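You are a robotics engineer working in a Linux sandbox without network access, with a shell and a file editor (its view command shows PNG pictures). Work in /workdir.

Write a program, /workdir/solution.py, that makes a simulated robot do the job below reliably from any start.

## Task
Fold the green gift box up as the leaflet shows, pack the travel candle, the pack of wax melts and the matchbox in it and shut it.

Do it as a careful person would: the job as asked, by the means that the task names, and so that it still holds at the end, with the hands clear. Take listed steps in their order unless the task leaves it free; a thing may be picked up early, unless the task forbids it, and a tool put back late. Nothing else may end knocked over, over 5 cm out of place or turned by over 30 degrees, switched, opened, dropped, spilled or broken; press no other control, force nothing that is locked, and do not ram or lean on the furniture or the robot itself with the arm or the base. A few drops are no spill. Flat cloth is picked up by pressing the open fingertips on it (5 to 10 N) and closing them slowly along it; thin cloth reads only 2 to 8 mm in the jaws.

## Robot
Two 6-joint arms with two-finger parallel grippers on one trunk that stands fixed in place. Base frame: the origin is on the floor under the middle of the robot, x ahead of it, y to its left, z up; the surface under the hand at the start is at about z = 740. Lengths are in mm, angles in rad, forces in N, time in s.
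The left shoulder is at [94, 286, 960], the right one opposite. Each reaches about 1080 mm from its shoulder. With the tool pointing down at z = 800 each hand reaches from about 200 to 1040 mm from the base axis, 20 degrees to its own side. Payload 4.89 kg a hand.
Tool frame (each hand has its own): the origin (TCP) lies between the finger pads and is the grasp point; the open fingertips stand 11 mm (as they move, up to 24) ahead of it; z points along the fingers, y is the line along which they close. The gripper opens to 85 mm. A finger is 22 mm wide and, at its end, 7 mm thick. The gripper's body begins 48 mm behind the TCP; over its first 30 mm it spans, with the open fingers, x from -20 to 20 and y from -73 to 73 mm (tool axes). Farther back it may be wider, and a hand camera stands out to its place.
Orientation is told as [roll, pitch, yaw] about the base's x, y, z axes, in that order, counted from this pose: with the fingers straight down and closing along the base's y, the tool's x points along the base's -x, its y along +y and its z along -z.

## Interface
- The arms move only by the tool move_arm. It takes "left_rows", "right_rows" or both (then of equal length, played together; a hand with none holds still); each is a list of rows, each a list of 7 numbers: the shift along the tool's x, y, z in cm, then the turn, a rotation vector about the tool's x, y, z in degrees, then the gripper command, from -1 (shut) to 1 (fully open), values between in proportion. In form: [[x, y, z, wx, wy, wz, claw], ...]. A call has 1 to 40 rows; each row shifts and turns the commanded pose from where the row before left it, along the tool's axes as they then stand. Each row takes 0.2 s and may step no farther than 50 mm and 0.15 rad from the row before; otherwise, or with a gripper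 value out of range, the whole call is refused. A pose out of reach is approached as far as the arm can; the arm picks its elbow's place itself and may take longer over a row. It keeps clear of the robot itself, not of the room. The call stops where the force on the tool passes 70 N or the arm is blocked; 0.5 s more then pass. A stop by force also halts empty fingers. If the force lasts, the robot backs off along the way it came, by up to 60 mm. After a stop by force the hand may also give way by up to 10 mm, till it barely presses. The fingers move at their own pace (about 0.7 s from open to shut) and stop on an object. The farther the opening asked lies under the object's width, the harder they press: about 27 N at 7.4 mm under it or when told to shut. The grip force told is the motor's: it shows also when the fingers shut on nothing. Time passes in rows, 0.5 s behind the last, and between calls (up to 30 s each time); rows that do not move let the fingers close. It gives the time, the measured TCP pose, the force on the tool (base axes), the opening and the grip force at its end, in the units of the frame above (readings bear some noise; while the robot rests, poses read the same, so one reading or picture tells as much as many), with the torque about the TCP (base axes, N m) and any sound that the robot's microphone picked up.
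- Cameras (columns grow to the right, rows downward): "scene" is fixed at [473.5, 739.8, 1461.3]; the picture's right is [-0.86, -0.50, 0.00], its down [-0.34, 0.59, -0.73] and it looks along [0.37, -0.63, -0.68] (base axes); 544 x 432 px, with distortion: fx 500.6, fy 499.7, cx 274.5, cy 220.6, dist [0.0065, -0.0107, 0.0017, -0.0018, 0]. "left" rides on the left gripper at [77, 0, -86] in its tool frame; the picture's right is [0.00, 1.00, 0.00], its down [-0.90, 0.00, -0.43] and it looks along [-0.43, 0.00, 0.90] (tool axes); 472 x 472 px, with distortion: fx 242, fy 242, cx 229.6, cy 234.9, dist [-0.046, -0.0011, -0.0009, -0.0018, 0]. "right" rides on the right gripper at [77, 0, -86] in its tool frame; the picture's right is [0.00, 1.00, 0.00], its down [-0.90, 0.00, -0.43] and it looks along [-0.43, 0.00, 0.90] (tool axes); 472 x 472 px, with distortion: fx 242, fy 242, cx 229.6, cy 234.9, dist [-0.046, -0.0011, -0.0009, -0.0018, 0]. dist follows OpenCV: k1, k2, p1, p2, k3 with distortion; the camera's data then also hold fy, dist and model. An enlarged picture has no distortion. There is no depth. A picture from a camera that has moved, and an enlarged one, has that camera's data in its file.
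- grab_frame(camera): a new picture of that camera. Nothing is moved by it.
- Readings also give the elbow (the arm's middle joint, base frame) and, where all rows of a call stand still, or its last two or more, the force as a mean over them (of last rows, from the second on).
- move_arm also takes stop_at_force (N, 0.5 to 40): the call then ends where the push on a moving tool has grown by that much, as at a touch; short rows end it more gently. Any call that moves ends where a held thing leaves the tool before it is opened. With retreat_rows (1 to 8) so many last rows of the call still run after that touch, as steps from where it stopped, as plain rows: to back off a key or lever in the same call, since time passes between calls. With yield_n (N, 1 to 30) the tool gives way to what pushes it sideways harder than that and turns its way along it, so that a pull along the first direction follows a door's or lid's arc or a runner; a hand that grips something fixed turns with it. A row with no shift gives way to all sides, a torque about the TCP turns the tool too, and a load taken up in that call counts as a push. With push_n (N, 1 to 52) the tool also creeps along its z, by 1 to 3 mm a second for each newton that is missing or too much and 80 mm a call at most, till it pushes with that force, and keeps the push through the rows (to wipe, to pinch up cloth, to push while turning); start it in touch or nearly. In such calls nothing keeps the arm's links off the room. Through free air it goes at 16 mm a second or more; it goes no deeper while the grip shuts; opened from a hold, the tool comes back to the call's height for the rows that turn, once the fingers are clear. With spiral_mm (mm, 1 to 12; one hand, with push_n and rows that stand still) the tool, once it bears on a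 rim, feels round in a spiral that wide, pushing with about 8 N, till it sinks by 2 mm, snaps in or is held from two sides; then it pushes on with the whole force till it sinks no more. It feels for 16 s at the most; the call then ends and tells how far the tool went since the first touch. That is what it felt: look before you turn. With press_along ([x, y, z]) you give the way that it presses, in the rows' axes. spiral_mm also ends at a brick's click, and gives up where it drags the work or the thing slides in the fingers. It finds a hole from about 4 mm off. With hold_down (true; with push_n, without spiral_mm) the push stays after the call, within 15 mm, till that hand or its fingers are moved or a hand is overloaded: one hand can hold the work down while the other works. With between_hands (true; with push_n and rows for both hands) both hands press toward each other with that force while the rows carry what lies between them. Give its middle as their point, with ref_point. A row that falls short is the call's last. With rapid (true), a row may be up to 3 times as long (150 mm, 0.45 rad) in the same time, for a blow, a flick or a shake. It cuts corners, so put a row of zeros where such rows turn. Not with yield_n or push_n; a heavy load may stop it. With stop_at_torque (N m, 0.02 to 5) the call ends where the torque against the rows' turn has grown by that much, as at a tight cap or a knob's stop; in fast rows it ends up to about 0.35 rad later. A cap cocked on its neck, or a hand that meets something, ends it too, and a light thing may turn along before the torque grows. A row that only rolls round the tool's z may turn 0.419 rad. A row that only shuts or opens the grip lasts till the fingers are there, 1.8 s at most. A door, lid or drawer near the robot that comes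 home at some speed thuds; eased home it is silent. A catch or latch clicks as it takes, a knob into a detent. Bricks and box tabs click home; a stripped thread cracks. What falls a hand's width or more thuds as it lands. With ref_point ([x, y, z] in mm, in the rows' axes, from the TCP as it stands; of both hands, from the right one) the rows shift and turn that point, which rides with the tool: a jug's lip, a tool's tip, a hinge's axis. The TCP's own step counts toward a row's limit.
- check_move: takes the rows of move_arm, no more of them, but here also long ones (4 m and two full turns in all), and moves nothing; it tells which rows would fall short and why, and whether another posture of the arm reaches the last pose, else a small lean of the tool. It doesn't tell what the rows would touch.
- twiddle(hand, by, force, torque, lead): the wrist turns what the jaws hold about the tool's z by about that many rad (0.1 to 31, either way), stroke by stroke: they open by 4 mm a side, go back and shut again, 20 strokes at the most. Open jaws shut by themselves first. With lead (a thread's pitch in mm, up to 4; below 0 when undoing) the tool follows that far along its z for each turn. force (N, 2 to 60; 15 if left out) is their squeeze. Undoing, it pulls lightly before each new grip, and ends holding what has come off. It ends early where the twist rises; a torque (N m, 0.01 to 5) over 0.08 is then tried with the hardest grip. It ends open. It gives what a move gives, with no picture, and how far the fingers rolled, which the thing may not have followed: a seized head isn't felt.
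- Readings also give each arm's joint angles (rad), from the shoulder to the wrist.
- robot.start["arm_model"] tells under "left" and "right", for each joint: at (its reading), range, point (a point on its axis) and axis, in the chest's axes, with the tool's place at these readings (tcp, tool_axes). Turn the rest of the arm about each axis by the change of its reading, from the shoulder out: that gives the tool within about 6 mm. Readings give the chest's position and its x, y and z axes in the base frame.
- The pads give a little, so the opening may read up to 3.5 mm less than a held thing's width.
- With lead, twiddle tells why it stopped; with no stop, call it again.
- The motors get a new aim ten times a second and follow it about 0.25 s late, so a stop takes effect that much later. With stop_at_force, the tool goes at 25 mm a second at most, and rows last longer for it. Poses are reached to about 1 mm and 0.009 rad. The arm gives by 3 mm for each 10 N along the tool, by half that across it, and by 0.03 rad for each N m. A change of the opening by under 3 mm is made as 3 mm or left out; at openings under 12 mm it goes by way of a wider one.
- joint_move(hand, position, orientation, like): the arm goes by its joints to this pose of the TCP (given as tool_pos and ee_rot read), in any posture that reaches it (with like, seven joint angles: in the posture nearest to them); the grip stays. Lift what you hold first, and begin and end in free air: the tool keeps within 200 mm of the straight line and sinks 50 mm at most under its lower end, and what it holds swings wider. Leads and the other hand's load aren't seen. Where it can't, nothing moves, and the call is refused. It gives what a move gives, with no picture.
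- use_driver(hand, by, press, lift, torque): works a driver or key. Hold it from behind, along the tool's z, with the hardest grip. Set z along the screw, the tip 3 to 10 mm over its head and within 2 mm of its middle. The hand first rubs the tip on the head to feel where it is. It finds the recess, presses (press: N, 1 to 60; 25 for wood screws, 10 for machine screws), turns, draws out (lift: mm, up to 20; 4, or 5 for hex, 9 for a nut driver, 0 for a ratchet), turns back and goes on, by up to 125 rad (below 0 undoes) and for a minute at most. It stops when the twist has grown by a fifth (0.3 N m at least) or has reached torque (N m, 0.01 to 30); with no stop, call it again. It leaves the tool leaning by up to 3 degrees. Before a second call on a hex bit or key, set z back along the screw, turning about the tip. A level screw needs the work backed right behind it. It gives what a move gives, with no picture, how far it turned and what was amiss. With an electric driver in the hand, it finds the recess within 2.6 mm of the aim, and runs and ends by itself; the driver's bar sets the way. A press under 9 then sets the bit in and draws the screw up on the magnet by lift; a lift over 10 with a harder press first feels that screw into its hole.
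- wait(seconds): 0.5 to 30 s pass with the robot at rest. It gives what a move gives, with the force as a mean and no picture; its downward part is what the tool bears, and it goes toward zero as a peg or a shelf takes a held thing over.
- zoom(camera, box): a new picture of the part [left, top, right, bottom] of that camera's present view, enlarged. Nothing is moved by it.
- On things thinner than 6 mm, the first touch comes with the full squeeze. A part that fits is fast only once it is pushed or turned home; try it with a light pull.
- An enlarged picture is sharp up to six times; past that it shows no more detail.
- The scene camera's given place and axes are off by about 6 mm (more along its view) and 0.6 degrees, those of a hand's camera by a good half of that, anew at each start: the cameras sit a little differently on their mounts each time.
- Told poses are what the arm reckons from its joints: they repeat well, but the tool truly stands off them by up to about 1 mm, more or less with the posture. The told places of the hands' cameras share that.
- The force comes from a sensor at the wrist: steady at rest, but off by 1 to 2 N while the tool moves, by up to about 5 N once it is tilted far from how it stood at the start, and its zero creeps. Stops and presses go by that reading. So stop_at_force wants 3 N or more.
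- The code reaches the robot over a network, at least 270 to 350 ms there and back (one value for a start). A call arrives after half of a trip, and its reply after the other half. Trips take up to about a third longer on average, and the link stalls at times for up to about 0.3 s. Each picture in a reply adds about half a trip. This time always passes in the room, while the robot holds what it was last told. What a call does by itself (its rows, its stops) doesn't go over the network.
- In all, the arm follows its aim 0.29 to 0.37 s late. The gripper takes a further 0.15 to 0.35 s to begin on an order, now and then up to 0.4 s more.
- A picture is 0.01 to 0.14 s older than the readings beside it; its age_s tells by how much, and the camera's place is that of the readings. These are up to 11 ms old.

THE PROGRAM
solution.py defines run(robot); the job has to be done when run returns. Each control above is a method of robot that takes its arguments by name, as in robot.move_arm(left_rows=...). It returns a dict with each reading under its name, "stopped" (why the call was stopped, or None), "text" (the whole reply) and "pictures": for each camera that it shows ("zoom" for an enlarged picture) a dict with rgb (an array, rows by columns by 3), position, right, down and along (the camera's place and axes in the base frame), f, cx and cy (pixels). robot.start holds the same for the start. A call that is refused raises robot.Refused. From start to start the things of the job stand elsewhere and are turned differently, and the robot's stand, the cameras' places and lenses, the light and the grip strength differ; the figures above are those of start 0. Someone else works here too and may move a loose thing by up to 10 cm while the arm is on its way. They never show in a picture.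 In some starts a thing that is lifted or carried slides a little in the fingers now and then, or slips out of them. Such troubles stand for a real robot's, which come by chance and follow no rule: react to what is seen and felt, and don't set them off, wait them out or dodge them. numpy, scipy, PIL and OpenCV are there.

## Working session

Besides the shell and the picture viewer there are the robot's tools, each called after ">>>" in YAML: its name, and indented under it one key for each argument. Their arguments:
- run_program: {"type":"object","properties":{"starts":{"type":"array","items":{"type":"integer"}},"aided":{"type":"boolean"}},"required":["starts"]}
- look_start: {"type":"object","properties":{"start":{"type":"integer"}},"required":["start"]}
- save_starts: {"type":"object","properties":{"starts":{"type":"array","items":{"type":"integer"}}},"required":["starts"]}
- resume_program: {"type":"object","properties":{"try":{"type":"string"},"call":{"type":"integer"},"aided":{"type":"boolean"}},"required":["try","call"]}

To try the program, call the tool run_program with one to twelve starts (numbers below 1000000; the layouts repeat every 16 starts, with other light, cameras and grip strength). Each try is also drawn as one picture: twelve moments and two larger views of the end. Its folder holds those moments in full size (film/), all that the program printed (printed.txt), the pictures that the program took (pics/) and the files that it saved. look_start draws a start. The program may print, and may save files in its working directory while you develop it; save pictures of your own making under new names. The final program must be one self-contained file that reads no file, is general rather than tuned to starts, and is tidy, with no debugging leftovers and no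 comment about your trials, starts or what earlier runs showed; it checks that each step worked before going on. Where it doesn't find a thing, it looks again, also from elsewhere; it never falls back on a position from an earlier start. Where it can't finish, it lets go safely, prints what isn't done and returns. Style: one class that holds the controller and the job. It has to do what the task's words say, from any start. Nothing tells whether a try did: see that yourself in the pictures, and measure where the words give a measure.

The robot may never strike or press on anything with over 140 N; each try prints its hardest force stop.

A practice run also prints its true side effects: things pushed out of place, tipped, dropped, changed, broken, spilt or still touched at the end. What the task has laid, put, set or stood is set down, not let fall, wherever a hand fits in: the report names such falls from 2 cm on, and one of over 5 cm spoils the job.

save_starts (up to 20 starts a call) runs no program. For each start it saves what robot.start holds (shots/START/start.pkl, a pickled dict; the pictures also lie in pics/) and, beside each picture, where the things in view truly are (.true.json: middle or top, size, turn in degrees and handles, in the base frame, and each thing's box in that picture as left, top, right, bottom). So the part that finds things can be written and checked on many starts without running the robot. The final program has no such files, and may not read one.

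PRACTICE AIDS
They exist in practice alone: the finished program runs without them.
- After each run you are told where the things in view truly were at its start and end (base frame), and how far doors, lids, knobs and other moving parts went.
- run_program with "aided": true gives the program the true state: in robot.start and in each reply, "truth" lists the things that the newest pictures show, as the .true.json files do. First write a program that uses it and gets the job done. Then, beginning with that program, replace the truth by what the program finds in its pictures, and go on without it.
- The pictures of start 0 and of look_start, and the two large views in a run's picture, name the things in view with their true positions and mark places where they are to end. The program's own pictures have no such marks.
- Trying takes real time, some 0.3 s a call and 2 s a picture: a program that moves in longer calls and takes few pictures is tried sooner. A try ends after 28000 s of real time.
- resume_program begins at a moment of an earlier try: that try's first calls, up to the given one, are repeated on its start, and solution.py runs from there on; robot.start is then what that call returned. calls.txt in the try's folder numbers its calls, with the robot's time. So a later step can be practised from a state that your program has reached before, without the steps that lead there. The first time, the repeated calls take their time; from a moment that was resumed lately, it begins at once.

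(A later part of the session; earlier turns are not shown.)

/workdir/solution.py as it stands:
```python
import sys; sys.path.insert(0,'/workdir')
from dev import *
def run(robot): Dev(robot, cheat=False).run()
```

```bash
cd /workdir && sed -n 830,1200p job.py
```

```text
                    self.travel(hand, poses[k])
                except RuntimeError:
                    tries += 1
                    continue
                self.make_way(OTHER[hand], sight + (0, 0, 0, 40))
                return self.close_up(hand, target, radius)
        return None

    def eye(self, view):
        return view["told"] @ self.mount[view["camera"]]

    def project(self, view, points):
        local = carry(np.linalg.inv(self.eye(view)), points)
        x, y = (local[..., k] / np.maximum(local[..., 2], 1e-3) for k in (0, 1))
        x, y = np.clip(x, -1.6, 1.6), np.clip(y, -1.6, 1.6)
        k1, k2, p1, p2, k3 = view.get("dist", np.zeros(5))
        r2 = x * x + y * y
        gain = 1 + r2 * (k1 + r2 * (k2 + r2 * k3))
        x, y = x * gain + 2 * p1 * x * y + p2 * (r2 + 2 * x * x), y * gain + p1 * (r2 + 2 * y * y) + 2 * p2 * x * y
        return np.stack([view["cx"] + view["f"] * x, view["cy"] + view.get("fy", view["f"]) * y], axis=-1)

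    @staticmethod
    def sample(view, pixels):
        return cv2.remap(view["colour"], pixels.astype(np.float32), None, cv2.INTER_LINEAR)

    def colours(self, view, points):
        return self.sample(view, self.project(view, points))

    def find_table(self, views):
        """Sets the table's frame (x along the near edge, y away from the robot) and its ends."""
        points = grid(np.arange(0, 1500, 5.0), np.arange(-1300, 1300, 5.0), TABLE_Z)
        seen = [self.colours(view, points) for view in views]
        wood = np.any([cv2.morphologyEx(np.uint8(is_wood(c)), cv2.MORPH_OPEN, disc(3)) for c in seen], axis=0)
        card = np.any([is_card(c) for c in seen], axis=0)
        count, labels, stats, _ = cv2.connectedComponentsWithStats(
            cv2.morphologyEx(np.uint8(wood | card), cv2.MORPH_CLOSE, disc(4)))
        if count < 2 or stats[1:, cv2.CC_STAT_AREA].max() < 4000:
            return False
        top = (labels == 1 + stats[1:, cv2.CC_STAT_AREA].argmax()) & (cv2.morphologyEx(np.uint8(wood), cv2.MORPH_CLOSE, disc(4)) > 0)
        floor = np.any([c[..., 2] > 30 for c in seen], axis=0) & ~card & ~top
        rim = points[top & (cv2.erode(np.uint8(top), disc(1)) == 0) & (cv2.dilate(np.uint8(floor), disc(1)) > 0)]
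        best = 0
        for heading in np.arange(-160, -20, 0.5):
            inward = flat(0, 0, heading)[:3, 1]
            depth = rim @ inward
            near = np.percentile(points[top][::7] @ inward, 1)
            for offset in np.arange(near - 30, near + 30, 3):
                on_edge = abs(depth - offset) < 6
                if on_edge.sum() > best:
                    best, edge = on_edge.sum(), rim[on_edge, :2]
        if best < 50:
            return False
        dx, dy, x, y = cv2.fitLine(np.float32(edge), cv2.DIST_HUBER, 0, 0.01, 0.01).ravel()
        self.table = flat(x, y, np.degrees(np.arctan2(dy, dx)) + 180 * (dy > 0), TABLE_Z)
        self.ends = np.percentile(carry(np.linalg.inv(self.table), points[top])[:, 0], [0.3, 99.7])
        return True

    def find_edge(self, view):
        """Sets the table's frame more exactly, by a view of its near edge from above."""
        xs, ys = np.arange(*self.ends, 4.0), np.arange(-50, 50.0)
        colour = self.colours(view, carry(self.table, grid(xs, ys)))
        wood = np.float32(is_wood(colour))
        floor = (1 - wood) * ~is_card(colour) * (colour[..., 2] > 25)
        step = cv2.blur(wood, (1, 13))[13:] * cv2.blur(floor, (1, 13))[:-13]
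        seen = step.max(0) > 0.7
        if seen.sum() < 40:
            return False
        edge = np.c_[xs, ys[step.argmax(0)] + 6.5][seen]
        dx, dy, x, y = cv2.fitLine(np.float32(edge), cv2.DIST_HUBER, 0, 0.01, 0.01).ravel()
        self.table = self.table @ flat(0, y - x * dy / dx, np.degrees(np.arctan(dy / dx)))
        return True

    def find_clutter(self, views):
        """Notes where anything but the card and the three things stands on the table. Its far strip is left alone."""
        cells = grid(np.arange(self.ends[0] + 40, self.ends[1] - 40, 5.0), np.arange(60, 550, 5.0))
        points = carry(self.table, cells)
        seen = [self.colours(view, points) for view in views]
        free = [is_wood(c) for c in seen] + [np.linalg.norm(points - pose[:3, 3], axis=2) < 65 for pose in self.things.values()]
        free.append(cKDTree(self.loose_points()).query(points)[0] < 30)
        taken = np.any([c[..., 2] > 30 for c in seen], axis=0) & ~np.any(free, axis=0)
        taken = cv2.morphologyEx(np.uint8(taken), cv2.MORPH_OPEN, disc(3)) > 0
        self.clutter = cKDTree(np.vstack([cells[taken], cells[-1]])[:, :2])

    def find_blank(self, views):
        """The rough pose of the flat blank, or None."""
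        xs, ys = np.arange(0, 1500, 6.0), np.arange(-1200, 1200, 6.0)
        seen = [self.colours(view, grid(xs, ys, TABLE_Z + CARD)) for view in views]
        votes = np.float32(np.where(np.any([is_wood(c) for c in seen], axis=0), -1,
                                    np.any([is_card(c) for c in seen], axis=0)))
        best, pose = 0.55, None
        for heading in range(0, 360, 4):
            shape = np.zeros((101, 101), np.float32)
            for name in PANELS:
                cv2.fillPoly(shape, [np.int32(np.round(carry(flat(300, 300, heading), outline_of(name))[:, :2] / 6))], 1)
            _, score, _, (column, row) = cv2.minMaxLoc(cv2.filter2D(votes, -1, shape / shape.sum(),
                                                                    borderType=cv2.BORDER_CONSTANT))
            if score > best:
                best, pose = score, flat(xs[column], ys[row], heading, TABLE_Z)
        return pose

    def silhouette(self, view, box, angles, scale=1.0):
        shape = np.zeros(np.int32(scale * vec(*view["colour"].shape[:2])), np.uint8)
        for name in PANELS:
            corners = self.project(view, carry(box @ folded(name, angles), outline_of(name)))
            cv2.fillPoly(shape, [np.int32(corners * scale * 8)], 1, shift=3)
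        return shape

    def search_box(self, views, creases):
        """Shifts, turns and bends the model until it covers the green in the views best. Returns pose and angles."""
        def unpack(values):
            bent = {name: self.angles.get(name, 0.0) + change for name, change in zip(creases, values[3:])}
            return self.box @ flat(*values[:3]), {**self.angles, **bent}

        def cover(values):
            total = sum((vote * self.silhouette(view, *unpack(values), 0.3)).sum() for view, vote in zip(views, votes))
            return total / green - 1e-4 * abs(values).sum()

        votes = [cv2.resize(np.float32(np.where(is_card(view["colour"]), 1, -1.0 * (view["colour"][..., 2] > 32))),
                            self.silhouette(view, self.box, {}, 0.3).shape[::-1], interpolation=cv2.INTER_AREA)
                 for view in views]
        green = sum(np.maximum(vote, 0).sum() for vote in votes) + 1
        values = np.zeros(3 + len(creases))
        best = cover(values)
        for step in (4, 40, 40, 16, 16, 16, 6, 6):
            for change in np.diag([1, 1, 0.4] + [1] * len(creases)) * step:
                for trial in (values + change, values - change):
                    score = cover(trial)
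                    if score > best:
                        best, values = score, trial
        return unpack(values)

    def outline_matches(self, view, box, angles, reach):
        """Pairs the card's outline, as the model has it, with green edges up to `reach` pixels away. Gives the
        matched points' indices, edge pixels and outward normals, and how many points were in plain view."""
        frames = {name: box @ folded(name, angles) for name in PANELS}
        shape = self.silhouette(view, box, angles)
        pixels, ahead = (self.project(view, np.vstack([carry(frames[name], points + step * ways)
                                                       for name, (points, ways) in EDGES.items()])) for step in (0, 1))
        normals = unit((ahead - pixels)[:, ::-1] * (1, -1) + 1e-9)
        sides = np.float32(pixels[:, None] + normals[:, None] * vec(-5, -2.5, 2.5, 5)[:, None])
        covered = cv2.remap(shape, sides, None, cv2.INTER_NEAREST) > 0
        index = np.flatnonzero((covered == (1, 1, 0, 0)).all(1) | (covered == (0, 0, 1, 1)).all(1))
        if len(index) == 0:
            return index, pixels[index], normals[index], 0
        pixels, normals = pixels[index], normals[index] * np.where(covered[index, :1], 1, -1)
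        steps = np.arange(-reach - 3, reach + 3.1, 0.5)
        colour = self.sample(view, pixels[:, None] + normals[:, None] * steps[:, None])
        card, lit = is_card(colour), colour[..., 2] > 32
        green = np.clip(0.1 - colour[..., 0], 0, 0.5)
        fall = green[:, :-12] + green[:, 3:-9] - green[:, 9:-3] - green[:, 12:]
        fall *= card[:, :-12] & ~card[:, 12:] & lit[:, 12:]
        at = (fall * (1 - 0.4 * abs(steps[6:-6]) / reach)).argmax(1)
        rows = np.arange(len(index))[:, None]
        found = fall[rows[:, 0], at] > 0.3
        slope = np.maximum(0, -np.diff(green[rows, at[:, None] + np.arange(13)])) ** 2 + 1e-9
        offset = steps[at] + slope @ (np.arange(12) / 2 + 0.25) / slope.sum(1)
        middle = len(steps) // 2
        plain = (lit | card)[:, middle - 6] & lit[:, middle + 6]
        return index[found], (pixels + normals * offset[:, None])[found], normals[found], plain.sum()

    def fit_box(self, views, box, angles, creases, cameras):
        """Fits the box's pose, the named creases and the named cameras' mounts to the card's outline in the views.
        Returns the pose, the angles and the share of the outline that agrees."""
        def unpack(values):
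            for camera, error in zip(cameras, values[4 + len(creases):].reshape(-1, 6)):
                self.mount[camera] = rigid(error[:3], cv2.Rodrigues(np.radians(error[3:]))[0])
            bent = {name: angles.get(name, 0.0) + change for name, change in zip(creases, values[4:])}
            return box @ flat(*values[:3]), {**angles, **bent}

        def misses(values):
            pose, bent = unpack(values)
            points = np.vstack([carry(pose @ folded(name, bent), EDGES[name][0]) for name in PANELS])
            return np.concatenate([dot(self.project(view, points[index]) - pixels, normals) + values[3]
                                   for view, (index, pixels, normals, _) in zip(views, matches)])

        def cost(values):
            miss = misses(values)
            return np.r_[np.sign(miss) * scale * np.sqrt(np.log1p((miss / scale) ** 2)), 2 * values / spread]

        spread = np.r_[60, 60, 20, 0.5, [12] * len(creases), np.tile([3, 3, 3, 0.35, 0.35, 0.35], len(cameras))]
        values = np.zeros(len(spread))
        for reach in (20, 10, 6, 4):
            matches, scale = [self.outline_matches(view, *unpack(values), reach) for view in views], reach / 4
            values = least_squares(cost, values, max_nfev=15).x
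        agree = np.sum(abs(misses(values)) < 2.5) / max(60, sum(match[3] for match in matches))
        return *unpack(values), agree

    def locate_box(self, *vantages, creases=()):
        """Measures the box's pose and the named creases. A vantage is a hand, the direction in the box's frame that
        it looks from, and optionally the side for its camera. Where the views don't agree with the model, the hands
        look again from farther away."""
        points = card_points(self.angles)
        middle = (points.min(0) + points.max(0)) / 2
        radius = np.linalg.norm(points - middle, axis=1).max() + 20
        for farther, swing, enough in ((1, 0, 0.65), (1.35, 35, 0.6), (1.35, -35, 0.55), (1, 0, 0.5)):
            target, axes, views = carry(self.box, middle), self.box[:3, :3] @ turn(UP, swing), []
            for hand, way, *camera in vantages:
                views.append(self.look(hand, target, radius * farther, axes @ way, (200 + 0.75 * radius) * farther,
                                       *(axes @ side for side in camera)))
            views = [view for view in views if view] + [self.close_up("scene", target, radius * farther + 40)]
            if farther > 1 and self.angles.get("back", 0) < 10:
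                blank = self.find_blank(views)
                self.box = self.box if blank is None else blank
            mounts, cameras = dict(self.mount), [] if self.calibrated else sorted({view["camera"] for view in views})
            box, angles, agree = self.fit_box(views, *self.search_box(views, creases), creases, cameras)
            if agree > enough:
                self.things.update({name: box @ within(self.box, self.things[name]) for name in self.packed})
                self.box, self.angles = box, angles
                return views
            self.mount = mounts
        raise RuntimeError("the box cannot be made out")

    def spot_thing(self, name, view, near=None):
        """The pose of a thing's middle, x along its length, and how well it shows; or None."""
        height = THINGS[name]["size"][2]
        cell = 2.0 if near is None else 1.0
        if near is None:
            points = carry(self.table, grid(np.arange(*self.ends, cell), np.arange(-20, 640, cell), height))
        else:
            points = grid(*(np.arange(-170, 170, cell) + near[k, 3] for k in (0, 1)), TABLE_Z + height)
        colour = self.colours(view, points)
        for shade in (0,) if near is None else (0, 0.1, 0.2):
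            mask = cv2.morphologyEx(np.uint8(is_thing(name, colour, shade)), cv2.MORPH_CLOSE, disc(5 / cell))
            mask = cv2.morphologyEx(mask, cv2.MORPH_OPEN, disc(4 / cell))
            finds = [self.match_patch(name, view, np.float32(points[rim[:, 0, 1], rim[:, 0, 0], :2]), cell)
                     for rim in cv2.findContours(mask, cv2.RETR_EXTERNAL, cv2.CHAIN_APPROX_NONE)[0]]
            if any(finds):
                return max(filter(None, finds), key=lambda find: find[1])
        return None

    def match_patch(self, name, view, rim, cell):
        """Takes a patch of the right colour for the thing's top. Gives the pose and how well it fits, or None."""
        length, width, height = THINGS[name]["size"]
        (x, y), sides, heading = cv2.minAreaRect(rim)
        pose = flat(x, y, heading + 90 * (sides[0] < sides[1]), TABLE_Z + height / 2)
        eye = within(pose, self.eye(view))[:3, 3]
        if name == CANDLE:
            ring = self.colours(view, carry(pose, [[(27 * cos(a), 27 * sin(a), height / 2) for a in range(0, 360, 10)]]))
            if np.mean(ring[..., 1] < -0.35) < 0.5:
                return None
            expected, flank, filled = (LABEL, LABEL), np.zeros(2), np.pi / 4
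        else:
            # The sides that face the camera widen the patch.
            expected, flank, filled = (length, width), height * abs(eye[:2]) / eye[2], 1.0
        excess = vec(max(sides), min(sides)) + cell - expected
        extra = np.clip(excess, 0, flank)
        miss = abs(excess - extra).max()
        if miss > 8 or cv2.contourArea(rim) < 0.75 * filled * sides[0] * sides[1]:
            return None
        return pose @ flat(*(-np.sign(eye[:2]) * extra / 2)), 1 / np.linalg.norm(eye) / (4 + miss)

    def spot_things(self, names, views, near=None):
        """Updates the named things' poses from their best view. Returns whether all were seen."""
        seen = 0
        for name in names:
            finds = [find for find in (self.spot_thing(name, view, near) for view in views if view) if find]
            if finds:
                pose, before = max(finds, key=lambda find: find[1])[0], self.things.get(name, np.eye(4))
                turned = 0 if name == CANDLE else wrap(2 * (heading_of(pose) - heading_of(before))) / 2
                self.things[name], seen = rigid(pose[:3, 3], before[:3, :3] @ turn(UP, turned)), seen + 1
        return seen == len(names)

    def roam(self):
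        """Views of the whole table from the free hands, from one place after another."""
        middle = self.ends.mean()
        for offset, depth, distance in ((260, 230, 520), (100, 330, 420), (420, 300, 420), (250, 100, 380)):
            for hand in HANDS:
                target = carry(self.table, (middle + SIDE[hand] * offset, depth, 0))
                for looker in (hand, OTHER[hand]):
                    view = looker not in self.busy and self.look(
                        looker, target, distance, self.table[:3, :3] @ (0, -0.45, 1), distance, -0.3 * self.table[:3, 1])
                    if view:
                        yield view
                        break


    # ------------------------------------------------------------------ planning

    def ease(self, box, scenes):
        """The least margin, in reach or in room, that the scenes leave the arms with the box at this pose."""
        margin, postures = 28.0, []
        for scene in scenes:
            postures.append({hand: solve_arm(hand, box @ poses) for hand, poses in scene.items()})
            for joints in postures[-1].values():
                if np.isnan(joints).any() or np.ptp(joints[:, 5]) > 4:
                    return -np.inf
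                margin = min(margin, 1.5 * (UPPER_ARM + FOREARM) * (1 - np.cos(joints[:, 2].min() / 2)))
        for scene in postures:
            arms = [place_arm(hand, joints[[*range(0, len(joints), 2), -1]], 0)[1][:, :FIRST_GRIPPER_BALL]
                    for hand, joints in scene.items()]
            margin = min(margin, *(self.room(arm).min() for arm in arms))
            if len(arms) == 2:
                margin = min(margin, *(room_between(a[:, :FIRST_HAND_BALL], b).min() for a, b in (arms, arms[::-1])))
        return margin

    def best_place(self, variants, last, ys, headings, support):
        """The cost, the box pose (x, y, heading on the table) and the variant of a stage that suit the arms best.
        `variants` gives cost and scenes for each key; the card's points `support` must lie on the table."""
        variants = {key: (cost, [{hand: poses_of(path) for hand, path in scene.items()} for scene in scenes])
                    for key, (cost, scenes) in variants.items()}
        choices = []
        for place in itertools.product(np.arange(self.ends[0] + 240, self.ends[1] - 240, 30), ys, headings):
            x, y, heading = place
            if carry(flat(*place), [(*point, 0) for point in support])[:, 1].min() > 5:
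                cost = abs(x - last[0]) / 80 + abs(y - ys[0]) / 30 + abs(heading) / 25 + (place != last)
                choices += [(cost + variants[key][0], place, key) for key in variants]
        best = np.inf, last, None
        for cost, place, key in sorted(choices):
            if cost >= best[0]:
                break
            margin = self.ease(self.table @ flat(*place), variants[key][1])
            if margin > 3 and cost + (28 - margin) / 3 < best[0]:
                best = cost + (28 - margin) / 3, place, key
        return best

    def plan(self):
        """Chooses where the blank is gripped at the table's edge, where it is tipped, where each stage of the folding
        is done, and which hand holds it first and which shuts it."""
        ys, headings, options = (105, 90, 120, 78, 68), range(-80, 81, 5), []
        for holder in HANDS:
            work = [(0, (within(self.table, self.box)[0, 3],))]
            for variants, corner in (({0: (0, ear_stage(holder))}, (65, -10)),
                                     ({swing: (swing / 20, first_wall_stage(holder, swing)) for swing in (0, 30, 65)}, (65, -10)),
                                     ({0: (0, second_wall_stage(OTHER[holder]))}, (65, -10)),
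                                     ({closer: (0, closing_stage(closer)) for closer in HANDS}, (HALF_X, -40))):
                work.append(self.best_place(variants, work[-1][1], ys, headings, both_halves([corner])))
            tip = self.best_place({0: (0, tipping_stage(holder))}, work[1][1], (0, -20, 30, -38), np.arange(-75, 76, 7.5),
                                  both_halves([(30, HALF_Y), (62, 255)]))
            edge = self.best_place({0: (0, edge_stage(holder))}, work[1][1], (HALF_Y - OVERHANG,), (0,), [(0, 0)])
            options.append((sum(stage[0] for stage in (edge, tip, *work)), holder, edge, tip, *work[1:]))
        cost, self.holder, *stages = min(options)
        if np.isinf(cost):
            raise RuntimeError("the table has no place where both hands can fold the box")
        self.places = {name: self.table @ flat(*stage[1]) for name, stage in zip(STAGES, stages)}
        self.swing, self.closer = stages[3][2], stages[5][2]

    def survey(self):
        """Finds the table, the blank, the things and whatever else stands about, and plans the work."""
        views = [self.view(camera, picture) for camera, picture in self.first_pictures.items()]
        self.find_table(views)
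        for count, view in enumerate(self.roam()):
            views.append(view)
            if count == 0:
                continue
            views.append(self.view("scene"))
            if self.find_table(views):
                self.box = self.find_blank(views)
                if self.spot_things(THINGS, views) and self.box is not None:
                    break
        else:
            raise RuntimeError("the table, the blank or one of the things is not to be seen")
        self.find_clutter(views)
        x = within(self.table, self.box)[0, 3]
        for shift in (0, 200, -200):
            target = carry(self.table, (x + shift, 30, 0))
            view = self.look(self.nearest_hand(target), target, 400, UP, 370, -self.table[:3, 1])
            if view and self.find_edge(view):
                self.box = self.fit_box([view, views[-1]], self.box, {}, (), ())[0]
                return self.plan()
        raise RuntimeError("the table's edge is not to be seen")

    def nearest_hand(self, point):
        return min(set(HANDS) - self.busy, key=lambda hand: np.linalg.norm(ARM_BASE * (1, -SIDE[hand], 1) - point))

    def drag_stops(self):
        """Where the blank is dragged to, one place after the other. It makes a large turn well away from the edge."""
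        middle = flat(0, BALANCE_Y)
        lying = within(self.table, self.box @ middle)
        if abs(heading_of(lying)) < 25:
            return [self.places["edge"]]
        xs = np.linspace(lying[0, 3], within(self.table, self.places["edge"])[0, 3], 3)
```

```bash
cd /workdir && sed -n 1200,1500p job.py
```

```text
        xs = np.linspace(lying[0, 3], within(self.table, self.places["edge"])[0, 3], 3)
        spots = [(x, y) for y in (175, 150, 125) for x in xs]
        spot = max(spots, key=lambda spot: min(265, self.clutter.query(spot)[0]))
        return [*(self.table @ flat(*spot, heading) @ np.linalg.inv(middle) for heading in (heading_of(lying), 0)), self.places["edge"]]

    def needed_ground(self):
        """Points of the table that the card or an arm will pass low over while the box is folded."""
        middle, card = flat(0, BALANCE_Y), card_points({})[::2] - (0, BALANCE_Y, 0)
        stops = [self.box, *self.drag_stops(), *(self.places[stage] for stage in STAGES[1:-1])]
        points = [carry(blend(a @ middle, b @ middle, share), card)
                  for a, b in zip(stops, stops[1:]) for share in np.linspace(0, 1, 12)]
        points += [carry(blend(stops[-1], self.places["closing"], share), FACES["floor"] * 1.3) for share in (0.3, 0.7, 1)]
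        points += [carry(self.places["first wall"] @ motion, FACES[self.holder + " inner"])
                   for motion in (flat(0, 0, -SIDE[self.holder] * self.swing * share) for share in (0.3, 0.7, 1))]
        for stage, scenes in zip(STAGES, (edge_stage(self.holder), tipping_stage(self.holder), ear_stage(self.holder),
                                          first_wall_stage(self.holder, self.swing), second_wall_stage(OTHER[self.holder]))):
            for hand, path in (item for scene in scenes for item in scene.items()):
                balls = swept(hand, self.places[stage] @ poses_of(path))
                points.append(balls[balls[:, 2] - balls[:, 3] < TABLE_Z + 35, :3])
        return cKDTree(np.vstack(points)[:, :2])

    # ------------------------------------------------------------------ handling the things

    def clear_ground(self):
        """Moves the things out of the way of the folding."""
        self.spot_things(THINGS, [self.view("scene")])
        ground = self.needed_ground()
        for name in THINGS:
            if ground.query(self.things[name][:2, 3])[0] < 55:
                self.put_aside(name, ground, 1.5)

    def packers(self, box):
        paths = [poses_of(packing_path(name) + (pushing_path(name) if THINGS[name]["push"] else [])) for name in THINGS]
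        return [hand for hand in HANDS if self.ease(box, [{hand: path} for path in paths]) > 3]

    def fitting_grips(self, name, pose, hands, grips):
        """Cost, hand, grip and opening of the ways to take the thing at this pose, the cheapest first."""
        near, found = self.loose_points(name), []
        for hand, (grip, width) in itertools.product(hands, grips):
            at = pose @ grip
            joints = solve_arm(hand, [at, shifted(at, 35 * UP), backed(at, 115)])
            if not np.isnan(joints).any() and joints[:, 2].min() > 0.3 and np.ptp(joints[:, 5]) < 2:
                balls = place_arm(hand, joints, min(85, width + 20))[1]
                if self.room(balls, near).min() > 0:
                    cost = 12 * abs(at[2, 2] + 1) + (width > 60) + abs(joints[0] - self.joints(hand)) @ LEVERS / 1500
                    found.append((cost, hand, grip, width))
        return sorted(found, key=lambda way: way[0])

    def find_thing(self, name, hand):
        """Sees where a thing lies: by the hand's camera as it stands, else from higher up, else from all round."""
        before = self.things[name]
        if self.spot_things([name], [self.close_up(hand, before[:3, 3], 130)], before):
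            return
        if self.spot_things([name], [self.look(hand, before[:3, 3], 230, UP, 380)], before):
            return
        if not any(self.spot_things([name], [view, self.view("scene")]) for view in self.roam()):
            raise RuntimeError(f"the {name} is not to be seen")

    def take(self, name, hand, grip, width):
        """Picks a thing up, unless it turns out to lie elsewhere. Returns whether it is held."""
        before = self.things[name]
        self.travel(hand, backed(before @ grip, 115), min(85, width + 20))
        above = self.aim[hand]
        self.find_thing(name, hand)
        at = self.things[name] @ grip
        if gap(at, before @ grip) > 25 or np.linalg.norm(turn_between(at, above)) > 0.3 or not reachable(hand, [at, backed(at, 45)]):
            return False
        if gap(above, self.aim[hand]) > 1:
            self.travel(hand, above)
        self.go(hand, backed(at, 45), backed(at, 28))
        if self.go(hand, at, step=5, stop_at_force=7):
            self.set_jaw(hand, width - 3.5)
            if self.carries(hand) and self.now[hand + "_opening"] < width + 3:
                self.load[hand] = name
                self.busy.add(hand)
                if self.go(hand, shifted(at, 35 * UP), step=12):
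                    return True
        self.let_go(hand, min(85, width + 20))
        return False

    def carries(self, hand):
        return self.now[hand + "_grasp_force"] > 3 or self.now[hand + "_opening"] > self.jaw[hand] + 2

    def let_go(self, hand, opening):
        self.load[hand] = None
        self.withdraw(hand, 25, 30, opening)

    def set_down(self, hand, pose):
        """Lowers the load till it stands, at this pose of the hand or above it. Returns whether it was still held."""
        if self.go(hand, shifted(pose, 9 * UP), step=3.5, stop_at_force=5):
            self.go(hand, shifted(pose, -2 * UP), step=1.5, stop_at_force=3)
            if self.aim[hand][2, 3] < pose[2, 3]:
                self.go(hand, pose)
        return self.carries(hand)

    def put_aside(self, name, ground, detour):
        """Moves a thing to a near free spot off `ground`. A spot from which it cannot be packed costs `detour` more."""
        packers, height = self.packers(self.places["closing"]), THINGS[name]["size"][2]
        spots = grid(np.arange(self.ends[0] + 80, self.ends[1] - 80, 25), np.arange(70, 500, 25), height / 2).reshape(-1, 3)
        spots = carry(self.table, spots[self.clutter.query(spots[:, :2])[0] > 110])
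        spots = spots[ground.query(spots[:, :2])[0] > 80]

        def choose():
            free, now = spots, self.things[name]
            for other, pose in self.things.items():
                free = free[np.linalg.norm(free - pose[:3, 3], axis=1) > 115 * (other != name)]
            ways = self.fitting_grips(name, now, set(HANDS) - self.busy, thing_grips(name, (0, 12, -15, 25, -28, -40), 90))[:10]
            moves = [(way[0] + np.linalg.norm(spot - now[:3, 3]) / 150 + abs(change) / 200, spot, change, *way[1:])
                     for way in ways for spot in free for change in (0, 35, -35, 75, -75)]
            best = np.inf,
            for cost, spot, change, hand, *grip in sorted(moves, key=lambda move: move[0]):
                if cost >= best[0]:
                    break
                goal = rigid(spot, now[:3, :3] @ turn(UP, change))
                if reachable(hand, goal @ grip[0]) and self.fitting_grips(name, goal, [hand], [grip]):
                    cost += detour * (not all(self.fitting_grips(name, shifted(goal, 12 * way), packers, packing_grips(name))
                                              for way in (X, Y, -Y, -X)))
                    best = min(best, (cost, goal, hand, *grip), key=lambda move: move[0])
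            if len(best) == 1:
                raise RuntimeError(f"the {name} cannot be moved to a free spot")
            return best[1:]

        for _ in range(7):
            goal, hand, grip, width = choose()
            if self.take(name, hand, grip, width):
                arrived = self.travel(hand, shifted(goal @ grip, 35 * UP)) and self.set_down(hand, goal @ grip)
                self.note_place(name, hand, grip)
                self.let_go(hand, min(85, width + 20))
                if arrived:
                    return
                self.find_thing(name, hand)
        raise RuntimeError(f"the {name} cannot be picked up")

    def pack_things(self):
        for name in THINGS:
            self.snags = 0
            for _ in range(10):
                if self.pack(name):
                    self.packed.append(name)
                    break
            else:
                raise RuntimeError(f"the {name} does not get into the box")

    def pack(self, name):
        """Tries to put a thing into the box. Returns whether it lies there."""
        thing = THINGS[name]
        ways = self.fitting_grips(name, self.things[name], self.packers(self.box), packing_grips(name))
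        if not ways:
            self.put_aside(name, cKDTree(carry(self.box, card_points(self.angles) * 1.6)[:, :2]), 20)
            return False
        _, hand, grip, width = ways[0]
        if not self.take(name, hand, grip, width):
            return False
        path = moved(self.box, packing_path(name, None if thing["push"] else self.free_place(name)))
        push = moved(self.box, pushing_path(name)) if thing["push"] else []
        held = self.travel(hand, path[0], then=path + push) and self.go(hand, path[1], step=15) and self.set_down(hand, path[-1])
        if held and (self.aim[hand] - path[-1])[2, 3] > 14 + 8 * (self.snags > 2):
            # It has met a wall or another thing. It goes back to where it lay, to be gripped anew.
            self.snags += 1
            lay = self.things[name] @ grip
            if self.go(hand, path[1], path[0], step=15) and self.travel(hand, shifted(lay, 35 * UP)):
                self.set_down(hand, lay)
        self.note_place(name, hand, grip)
        self.load[hand] = None
        self.set_jaw(hand, width + (7 if push else 4))
        if push and gap(self.aim[hand], path[-1]) < 15 and self.go(hand, push[0], step=3, stop_at_force=4):
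            self.go(hand, *push[1:], step=6, twist=0.08)
            self.go(hand, shifted(self.aim[hand], -5 * np.sign(thing["push"][0]) * self.box[:3, 0]))
        self.withdraw(hand, 85)
        views = self.locate_box((hand, (0, -0.3, 1)), creases=("lid",))
        self.spot_things(self.packed, views, self.box)
        if not self.spot_things([name], views, self.box):
            self.find_thing(name, hand)
        return self.lies_inside(name)

    def free_place(self, name):
        """Where the thing and the fingers beside it have room among the packed things; else on the last of them."""
        (length, width, _), planned = THINGS[name]["size"], THINGS[name]["place"]
        taken = np.vstack([carry(within(self.box, self.things[other]), top_points(other))[:, :2] for other in self.packed])

        def room(place, offset=(0, 0), reach=(width / 2, length / 2)):
            return (abs(taken - place - offset) - reach).max(1).min()

        def merit(place):
            fingers = room(place, (0, -THINGS[name]["offset"]), (width / 2 + 8, 12))
            return min(5, room(place)) + min(2.5, fingers) / 3 - np.hypot(*np.subtract(place, planned)) / 30

        best = max(itertools.product(range(-28, 29), range(-14, 13, 2)), key=merit)
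        if room(best) > 1 and self.snags < 2:
            return *best, 0
        beneath = self.packed[-1]
        return *np.clip(within(self.box, self.things[beneath])[:2, 3], (-46, -12), (46, 12)), THINGS[beneath]["size"][2]

    def note_place(self, name, hand, grip):
        """A thing that is let go or lost lies about under the hand."""
        pose = self.pose(hand) @ np.linalg.inv(grip)
        self.things[name] = flat(*pose[:2, 3], heading_of(pose), self.things[name][2, 3])

    def lies_inside(self, name):
        return (abs(within(self.box, self.things[name])[:2, 3]) < (HALF_X - 12, HALF_Y - 6)).all()

    # ------------------------------------------------------------------ folding

    def steer(self, hand, grip, path):
        """A path of the box's frame in the base frame, for a hand that now holds the box as `grip` means it to."""
        return [self.box @ pose @ within(self.box @ grip, self.aim[hand]) for pose in path]

    def holds(self, hand, low=0.7, high=3.5):
        return low < self.now[hand + "_opening"] < high

    def grip_card(self, hand, grip, opening=30.0, back=55.0, low=0.7, high=3.5):
        """Takes hold of a panel; the shut jaws must read between `low` and `high`."""
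        self.travel(hand, backed(self.box @ grip, back), opening, then=[self.box @ grip])
        if self.go(hand, self.box @ grip, step=5, stop_at_force=8):
            self.set_jaw(hand, 0)
            if self.holds(hand, low, high):
                self.busy.add(hand)
                return True
        self.withdraw(hand, back, opening=opening)
        return False

    def hold(self, hand, grip, **options):
        """Takes hold of the standing box, looking for it anew after a miss."""
        for _ in range(3):
            if self.grip_card(hand, grip, **options):
                return
            self.locate_box((hand, (0.5 * SIDE[hand], -0.4, 1)), creases=("lid" if self.packed else "back",))
        raise RuntimeError(f"the {hand} hand does not get hold of the box")

    def pin(self, hand, pose, newtons):
        """Comes down on the card with shut fingertips and keeps it pressed."""
        self.travel(hand, shifted(self.box @ pose, 30 * UP), 0, then=[self.box @ pose])
        self.go(hand, self.box @ pose)
        self.press(hand, newtons, hold_down=True)
        self.busy.add(hand)

    def drag(self, goal, slack):
        """Slides the blank under two open fingertips, stroke by stroke, till it is within `slack` (x, y, heading) of
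        the goal. The fingertips slip a little, so each stroke is made longer by what the last one fell short."""
        middle, gains = flat(0, BALANCE_Y), vec(0.85, 0.85)
        for _ in range(14):
            start = self.box @ middle
            error = within(goal @ middle, start)
            if (abs(vec(*error[:2, 3], heading_of(error))) < slack).all():
                return
            share = min(1, 150 / (gap(start, goal @ middle) + 1), 65 / (abs(heading_of(error)) + 1))
            shift, angle = (goal @ middle - start)[:3, 3] * share / gains[0], -heading_of(error) * share / gains[1]
            for part in (1, 0.5, 0.25):
                stops = [shifted(start @ flat(0, 0, angle * s), shift * s) for s in np.linspace(0, part, 7)]
                hand, path = self.best_stroke(stops)
                if hand:
                    break
            else:
                raise RuntimeError("the blank is out of reach")
            self.travel(hand, backed(path[0], 40), 85, then=path)
            self.go(hand, path[0])
            self.press(hand, 8)
            self.press(hand, 8, *(shifted(pose, (self.aim[hand] - path[0])[2, 3] * UP) for pose in path[1:]), step=10, twist=0.07)
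            self.withdraw(hand, 45)
            self.box = shifted(start @ flat(0, 0, angle * part * gains[1]), shift * part * gains[0]) @ np.linalg.inv(middle)
            self.locate_box((hand, UP))
            asked = part * vec(np.linalg.norm(shift), abs(angle))
            done = vec(gap(start, self.box @ middle), abs(heading_of(within(start, self.box))))
            gains = np.where(asked > (40, 15), np.clip(done / (asked + 1e-6), 0.6, 1), gains)
        raise RuntimeError("the blank cannot be slid to its place")

    def best_stroke(self, stops):
        """The hand and the path that take the blank's middle through these poses. Fingertips that only twist on the
        spot would slip, so they press where the card travels far."""
        twist, strokes = np.linalg.norm(turn_between(stops[0], stops[-1])), []
        for (x, y), heading in itertools.product(((0, 0), (153, -BALANCE_Y), (-153, -BALANCE_Y), (0, 145)), range(0, 360, 20)):
            path = np.array(stops) @ flat(x, y, heading) @ tool((0, 0, 6), -UP, Y, 85)
            slip = max(0, 180 * twist - gap(path[0], path[-1])) / (180 * twist + 5)
            if min(carry(within(self.table, pose), [(0, 45, 0), (0, -45, 0)])[:, 1].min() for pose in path) > 15:
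                strokes += [(abs(solve_arm(hand, path[0])[0] - self.joints(hand)) @ LEVERS + 8000 * slip + 2 * np.hypot(x, y),
                             hand, path) for hand in HANDS if reachable(hand, path)]
        for _, hand, path in sorted(strokes, key=lambda stroke: stroke[0]):
            if self.ease(np.eye(4), [{hand: np.array([backed(path[0], 40), *path])}]) > 10:
                return hand, path
        return None, None

    def take_blank(self):
        """Slides the blank till its front wall overhangs the table's edge, and takes hold of that wall."""
        holder, helper = self.holder, OTHER[self.holder]
        for _ in range(4):
            self.clear_ground()
            *turning, edge = self.drag_stops()
            for stop in turning:
                self.drag(stop, (35, 35, 15))
            self.drag(edge, (20, 7, 3.5))
            if not self.calibrated:
                # The flat blank, seen from several sides, shows how the cameras truly sit on their mounts.
                self.locate_box(*((hand, way, camera) for hand in HANDS for way, camera in (
                    ((0.4 * SIDE[hand], 0, 1), X), ((0.8 * SIDE[hand], -0.6, 1), -Y), ((0, -0.2, 1), -X))),
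                    creases=("front",))
                self.calibrated = True
            self.pin(helper, table_pin(helper, "floor"), 12)
            self.locate_box((holder, (0.6 * SIDE[holder], -0.5, 1)), creases=("front",))
            error = within(edge, self.box)
            held = abs(error[1, 3]) < 12 and abs(error[0, 3]) < 35 and self.grip_card(holder, front_grip(holder, 30), 70, 45)
            self.withdraw(helper, 0, 30)
```

```bash
cd /workdir && sed -n 1500,1772p job.py
```

```text
            self.withdraw(helper, 0, 30)
            if held:
                self.go(holder, *moved(self.box, [front_grip(holder, 40), shifted(front_grip(holder, 50), UP)]))
                self.angles["front"] = 50
                return
        raise RuntimeError("the front wall cannot be gripped")

    def slide_to(self, hand, stage, then=(), shapes=None):
        """The hand that holds the box takes it to the place of a stage. The other arm first clears the way for this,
        for the hand's poses `then`, and for the card, whose points are `shapes`."""
        place, shapes = self.places[stage], card_points(self.angles) if shapes is None else shapes
        stops = [blend(self.box, place, share) for share in np.linspace(0, 1, 6)]
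        path = [stop @ within(self.box, self.aim[hand]) for stop in stops]
        card = np.vstack([carry(stop, shapes[::4]) for stop in stops[::2] + [place]])
        self.make_way(OTHER[hand], np.vstack([swept(hand, path + moved(place, then)), as_balls(card, 15)]))
        self.go(hand, *path[1:], step=12, twist=0.06)
        self.box = place

    def raise_walls(self):
        """Folds the back and the front wall far beyond upright, so that they spring back to about upright."""
        holder, helper = self.holder, OTHER[self.holder]
        self.slide_to(holder, "tipping", tipping_path(holder))
        self.locate_box((helper, (0.6 * SIDE[helper], 0.2, 1)))
        self.pin(helper, table_pin(helper, "tuck"), 20)
        path = self.steer(holder, tipping_path(holder)[0], tipping_path(holder))
        lowering = [shifted(front_grip(holder, 90 - tipped, tipped), (1 + 3 * sin(tipped)) * UP) for tipped in range(80, -1, -10)]
        grip = within(self.box @ tipping_path(holder)[0], self.aim[holder])
        self.go(holder, *path, step=15)
        self.wait(20)
        self.go(holder, *path[:7:-1], self.box @ lowering[0] @ grip, step=15)
        self.withdraw(helper, 0, 30)
        lying, shapes = self.box, []
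        for tipped in (0, 40, 80):
            self.box, self.angles = lying @ hinge((0, HALF_Y, 0), -X, tipped), {"front": 90 - tipped, "back": 66 + tipped / 6}
            shapes.append(carry(within(lying, self.box), card_points(self.angles)))
        self.make_way(helper, as_balls(carry(lying, np.vstack(shapes)[::4]), 25))
        self.box = lying
        self.slide_to(holder, "ears", lowering, np.vstack(shapes))
        self.go(holder, *(self.box @ pose @ grip for pose in lowering), step=15)
        standing = self.aim[holder]
        self.go(holder, shifted(standing, -9 * UP), step=1, stop_at_force=4)
        self.go(holder, shifted(standing, max(-6, self.pose(holder)[2, 3] - standing[2, 3] + 0.3) * UP), None)
        if not self.holds(holder):
            raise RuntimeError("the blank has slipped from the hand")
        self.angles = {"front": 90, "back": 66, "lid": -0.5}
        self.locate_box((helper, (0.9 * SIDE[helper], -0.2, 1)), (helper, (0.5 * SIDE[helper], 0.4, 1)), creases=("back",))
        if self.angles["back"] < 45:
            raise RuntimeError("the back wall does not stay up")
        path = self.steer(holder, front_grip(holder), [front_grip(holder, angle) for angle in np.linspace(90, 142, 8)])
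        self.go(holder, *path, step=15)
        self.wait(20)
        self.go(holder, *path[::-1], step=15)

    def sweep(self, hand, path, back, away, seconds):
        """Folds a flap along the path with shut fingertips, lets the crease set, and backs off."""
        path = moved(self.box, path)
        self.travel(hand, path[0], 0, then=path)
        self.go(hand, *path[1:], step=12)
        self.wait(seconds)
        self.go(hand, *path[:-back:-1], step=15)
        self.go(hand, shifted(self.aim[hand], self.box[:3, :3] @ away))
        self.settle(hand)

    def fold_ears(self):
        for hand in (OTHER[self.holder], self.holder):
            if hand in self.busy:
                self.hold(OTHER[hand], front_grip(OTHER[hand]))
                self.withdraw(hand, opening=30)
            ears = [f"{hand} {wall} ear" for wall in ("back", "front")]
            for attempt in range(4):
                flat_ears = [ear for ear in ears if self.angles.get(ear, 0) < 55]
                if not flat_ears:
                    break
                if attempt == 3:
                    raise RuntimeError(f"the {flat_ears[0]} does not stay in")
                for ear in flat_ears:
                    self.sweep(hand, ear_path(hand, ear.split()[1]), 8, (SIDE[hand] * 40, 0, 55), 12)
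                    self.angles[ear] = 90
                self.locate_box((hand, (0.7 * SIDE[hand], -0.2, 1)), creases=("back", hand + " wing", *ears))

    def raise_side_wall(self, hand, grip, swing):
        """The other hand, which holds the box by `grip`, tilts it till this hand can get under the side wall."""
        holder, side, outer = OTHER[hand], SIDE[hand], hand + " outer"
        motions = tilting_motions(hand, swing)
        for _ in range(3):
            path = self.steer(holder, grip, [grip] + [motion @ grip for motion in motions[1:]])
            card = np.vstack([carry(self.box @ motion, card_points(self.angles)[::4]) for motion in motions])
            self.make_way(hand, np.vstack([swept(holder, path), as_balls(card, 15)]))
            self.go(holder, *path[1:], step=15)
            self.wait(8)
            self.go(holder, *path[::-1], step=15)
            self.angles[outer] = 25
            self.locate_box((hand, (0.9 * side, -0.7, 0.8)), creases=(outer, "back"))
            if self.angles[outer] > 15:
                break
        else:
            raise RuntimeError(f"the {outer} wall does not come off the table")
        path, (ready, opening) = moved(self.box, side_wall_path(hand)), moved(self.box, rolling_path(hand))[0]
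        self.travel(hand, shifted(path[0], 25 * UP), 0, then=path)
        self.go(hand, *path, step=12)
        self.wait(8)
        self.go(hand, path[-2], shifted(path[-3], 25 * side * self.box[:3, 0]), ready, step=15)
        self.set_jaw(hand, opening)
        self.angles[outer] = 50
        self.busy.add(hand)

    def roll_inner_wall(self, hand):
        """Rolls the inner wall over the ears, and pinches it against the outer wall, where its tabs catch."""
        path = moved(self.box, rolling_path(hand))
        self.go(hand, *path[1:7], None, None, step=8, twist=0.07)
        self.go(hand, *path[7:], None, None, step=8, twist=0.07)
        for attempt in range(4):
            for pose, opening in moved(self.box, pinching_path(hand))[2 * (attempt > 0):]:
                self.go(hand, (shifted(pose, -attempt * UP), opening), None, None, step=8)
            self.set_jaw(hand, 0)
            if self.now[hand + "_opening"] < 8.5:
                break
        if not self.holds(hand, 4.8, 8.5):
            raise RuntimeError(f"the {hand} inner wall has not rolled over")
        self.angles.update({f"{hand} {panel}": 90 for panel in ("outer", "rim", "inner", "front ear", "back ear")}, front=90, back=90)

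    def fold_side_walls(self):
        first, second = self.holder, OTHER[self.holder]
        self.clicks = 0
        self.slide_to(second, "first wall")
        self.raise_side_wall(first, front_grip(second), self.swing)
        # While the first inner wall rolls over, the back wall must stand upright for its ear to fit under it.
        self.withdraw(second, opening=30)
        self.angles["front"] = 85
        for _ in range(3):
            self.locate_box((second, (SIDE[second], 0, 0.9)), creases=("back", "front", first + " outer"))
            if self.grip_card(second, ear_grip(second, self.angles["back"]), 34, 50):
                break
        else:
            raise RuntimeError("the back wall cannot be held")
        path = [ear_grip(second, angle) for angle in np.linspace(self.angles["back"], 88, 6)]
        self.go(second, *moved(self.box, path), None, None, step=8)
        self.roll_inner_wall(first)
        self.withdraw(first, 45, opening=26)
        self.hold(first, wall_grip(first), low=3, high=9)
        self.withdraw(second, 50, opening=30)
        self.slide_to(first, "second wall")
        self.raise_side_wall(second, wall_grip(first), 0)
        self.roll_inner_wall(second)
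        self.withdraw(second, opening=26)
        self.slide_to(first, "closing")
        self.withdraw(first, opening=26)

    def lock_walls(self):
        """Presses each rim harder and harder, till the two tabs of each inner wall have clicked into the floor."""
        first, second = self.holder, OTHER[self.holder]
        for attempt in range(3):
            self.locate_box((first if attempt else second, (0, -0.6, 1)), creases=("lid", "left rim", "right rim"))
            if self.clicks >= 4 or attempt == 2:
                break
            heights = [self.press_rim(hand, range(9, 19 + 6 * attempt, 3)) for hand in (second, first) if self.clicks < 4]
        if self.clicks < 4 and max(np.abs(heights)) > 3:
            raise RuntimeError("a side wall does not lock")
        self.angles.update({"front": 89, "left rim": 90, "right rim": 90})

    def press_rim(self, hand, forces):
        """Returns how much higher than on a finished wall the fingertips ended."""
        rim, clicks = self.box @ rim_press(hand), self.clicks
        self.travel(hand, shifted(rim, 25 * UP), 0, then=[rim])
        self.go(hand, shifted(rim, 4 * UP))
        for newtons in forces:
            self.press(hand, newtons, *[None] * 6)
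            if self.clicks >= min(4, clicks + 2):
                break
        height = (self.pose(hand) - rim)[2, 3]
        self.withdraw(hand, 45)
        return height

    # ------------------------------------------------------------------ shutting

    def fold_wings(self):
        for hand in (OTHER[self.closer], self.closer):
            wing, side = hand + " wing", SIDE[hand]
            self.hold(OTHER[hand], backed(wall_grip(OTHER[hand]), 12), low=3, high=9)
            if hand in self.busy:
                self.withdraw(hand, opening=24)
            for seconds in (10, 20, 30):
                self.sweep(hand, wing_path(hand), 8, (side * 60, -50, 50), seconds)
                self.angles[wing] = 90
                self.locate_box((hand, (0.35 * side, -0.5, 1)), creases=(wing, "lid", "tuck"))
                if self.angles[wing] > 85:
                    break
            if self.angles[wing] < 78:
                raise RuntimeError(f"the lid's {wing} does not stay folded")

    def fold_tuck(self):
        hand = self.closer
        for seconds in (8, 20, 30):
            path = moved(self.box, tuck_path(hand, self.angles.get("lid", 0), self.angles.get("tuck", 0)))
            self.travel(hand, backed(path[0], 50), 50, then=path)
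            self.go(hand, path[0])
            self.set_jaw(hand, 4.5)
            self.go(hand, *path[1:], step=12, twist=0.08)
            self.wait(seconds)
            self.go(hand, *(self.box @ tuck_fork(hand, *angles) for angles in ((-15, 75), (-3, 60), (8, 52))), step=12, twist=0.08)
            self.withdraw(hand, 50, opening=25)
            self.angles.update(lid=0, tuck=50)
            self.locate_box((hand, (SIDE[hand], -0.2, 0.7)), creases=("lid", "tuck"))
            if self.angles["tuck"] > 44:
                break
        if self.angles["tuck"] < 36:
            raise RuntimeError("the tuck flap does not stay folded")

    def shut_lid(self):
        hand, holder = self.closer, OTHER[self.closer]
        self.withdraw(holder, opening=24)
        rim = self.box @ rim_hold(holder)
        self.travel(holder, shifted(rim, 35 * UP), 0, then=[rim])
        self.go(holder, shifted(rim, 5 * UP))
        self.go(holder, shifted(rim, -5 * UP), step=2, stop_at_force=4)
        self.press(holder, 18, hold_down=True)
        self.busy.add(holder)
        for attempt in range(3):
            path = lid_path(hand)
            if self.angles["lid"] > 66:
                # The tuck flap is in, and the lid only needs another push.
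                path = [shifted(path[-3], 30 * UP)] + path[-3:]
            else:
                if attempt:
                    self.fold_tuck()
                path = curling_path(hand, self.angles["lid"], self.angles["tuck"]) + path
            path = moved(self.box, path)
            self.travel(hand, path[0], KNEE, then=path)
            if self.go(hand, *path[1:], step=5, twist=0.06, stop_at_force=12):
                self.press(hand, 8 + 4 * attempt, *[None] * 8)
            self.withdraw(hand, 0, 60)
            self.wait(8)
            self.angles.update(lid=90, tuck=90)
            self.locate_box((hand, (SIDE[hand], -0.2, 0.6)), creases=("lid", "tuck"))
            if self.angles["lid"] > 86:
                return self.withdraw(holder, 30, 30)
        raise RuntimeError("the lid does not stay shut")

    # ------------------------------------------------------------------ the job

    def steps(self):
        return [("find the blank and the things", self.survey), ("take up the blank", self.take_blank),
                ("raise the front and back walls", self.raise_walls), ("fold the ears in", self.fold_ears),
                ("raise the side walls and roll the inner walls in", self.fold_side_walls), ("lock the side walls", self.lock_walls),
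                ("pack the things", self.pack_things), ("fold the lid's wings", self.fold_wings),
                ("fold the tuck flap", self.fold_tuck), ("shut the lid", self.shut_lid)]

    def stand_clear(self):
        """Sets down what is still carried, lets go of the box and lifts the hands away."""
        for hand in HANDS:
            try:
                if self.load[hand]:
                    self.go(hand, shifted(self.aim[hand], (TABLE_Z - self.aim[hand][2, 3]) * UP), step=4, stop_at_force=4)
                    self.let_go(hand, min(85, self.jaw[hand] + 12))
                elif hand in self.busy or self.aim[hand][2, 3] < TABLE_Z + 100:
                    self.withdraw(hand, 50, 15, max(self.jaw[hand], 26))
            except (RuntimeError, self.robot.Refused) as trouble:
                print(f"The {hand} hand is not clear: {trouble}.")

    def run(self):
        steps = self.steps()
        try:
            while steps:
                steps[0][1]()
                steps.pop(0)
            print("The box is folded, packed and shut.")
        except (RuntimeError, self.robot.Refused) as trouble:
            print(f"Stopped, as {trouble}. Not done: {'; '.join(what for what, _ in steps)}.")
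        self.stand_clear()


def run(robot):
    GiftBoxJob(robot).run()
```

```bash
cd /workdir && cat build && ./build && cp job.py solution.py && python3 -c "import solution" && python3 -m pyflakes solution.py 2>&1 | head
```

```text
#!/bin/bash
cd /workdir; cat parts/*.py > job.py
python3.13: No module named pyflakes
```

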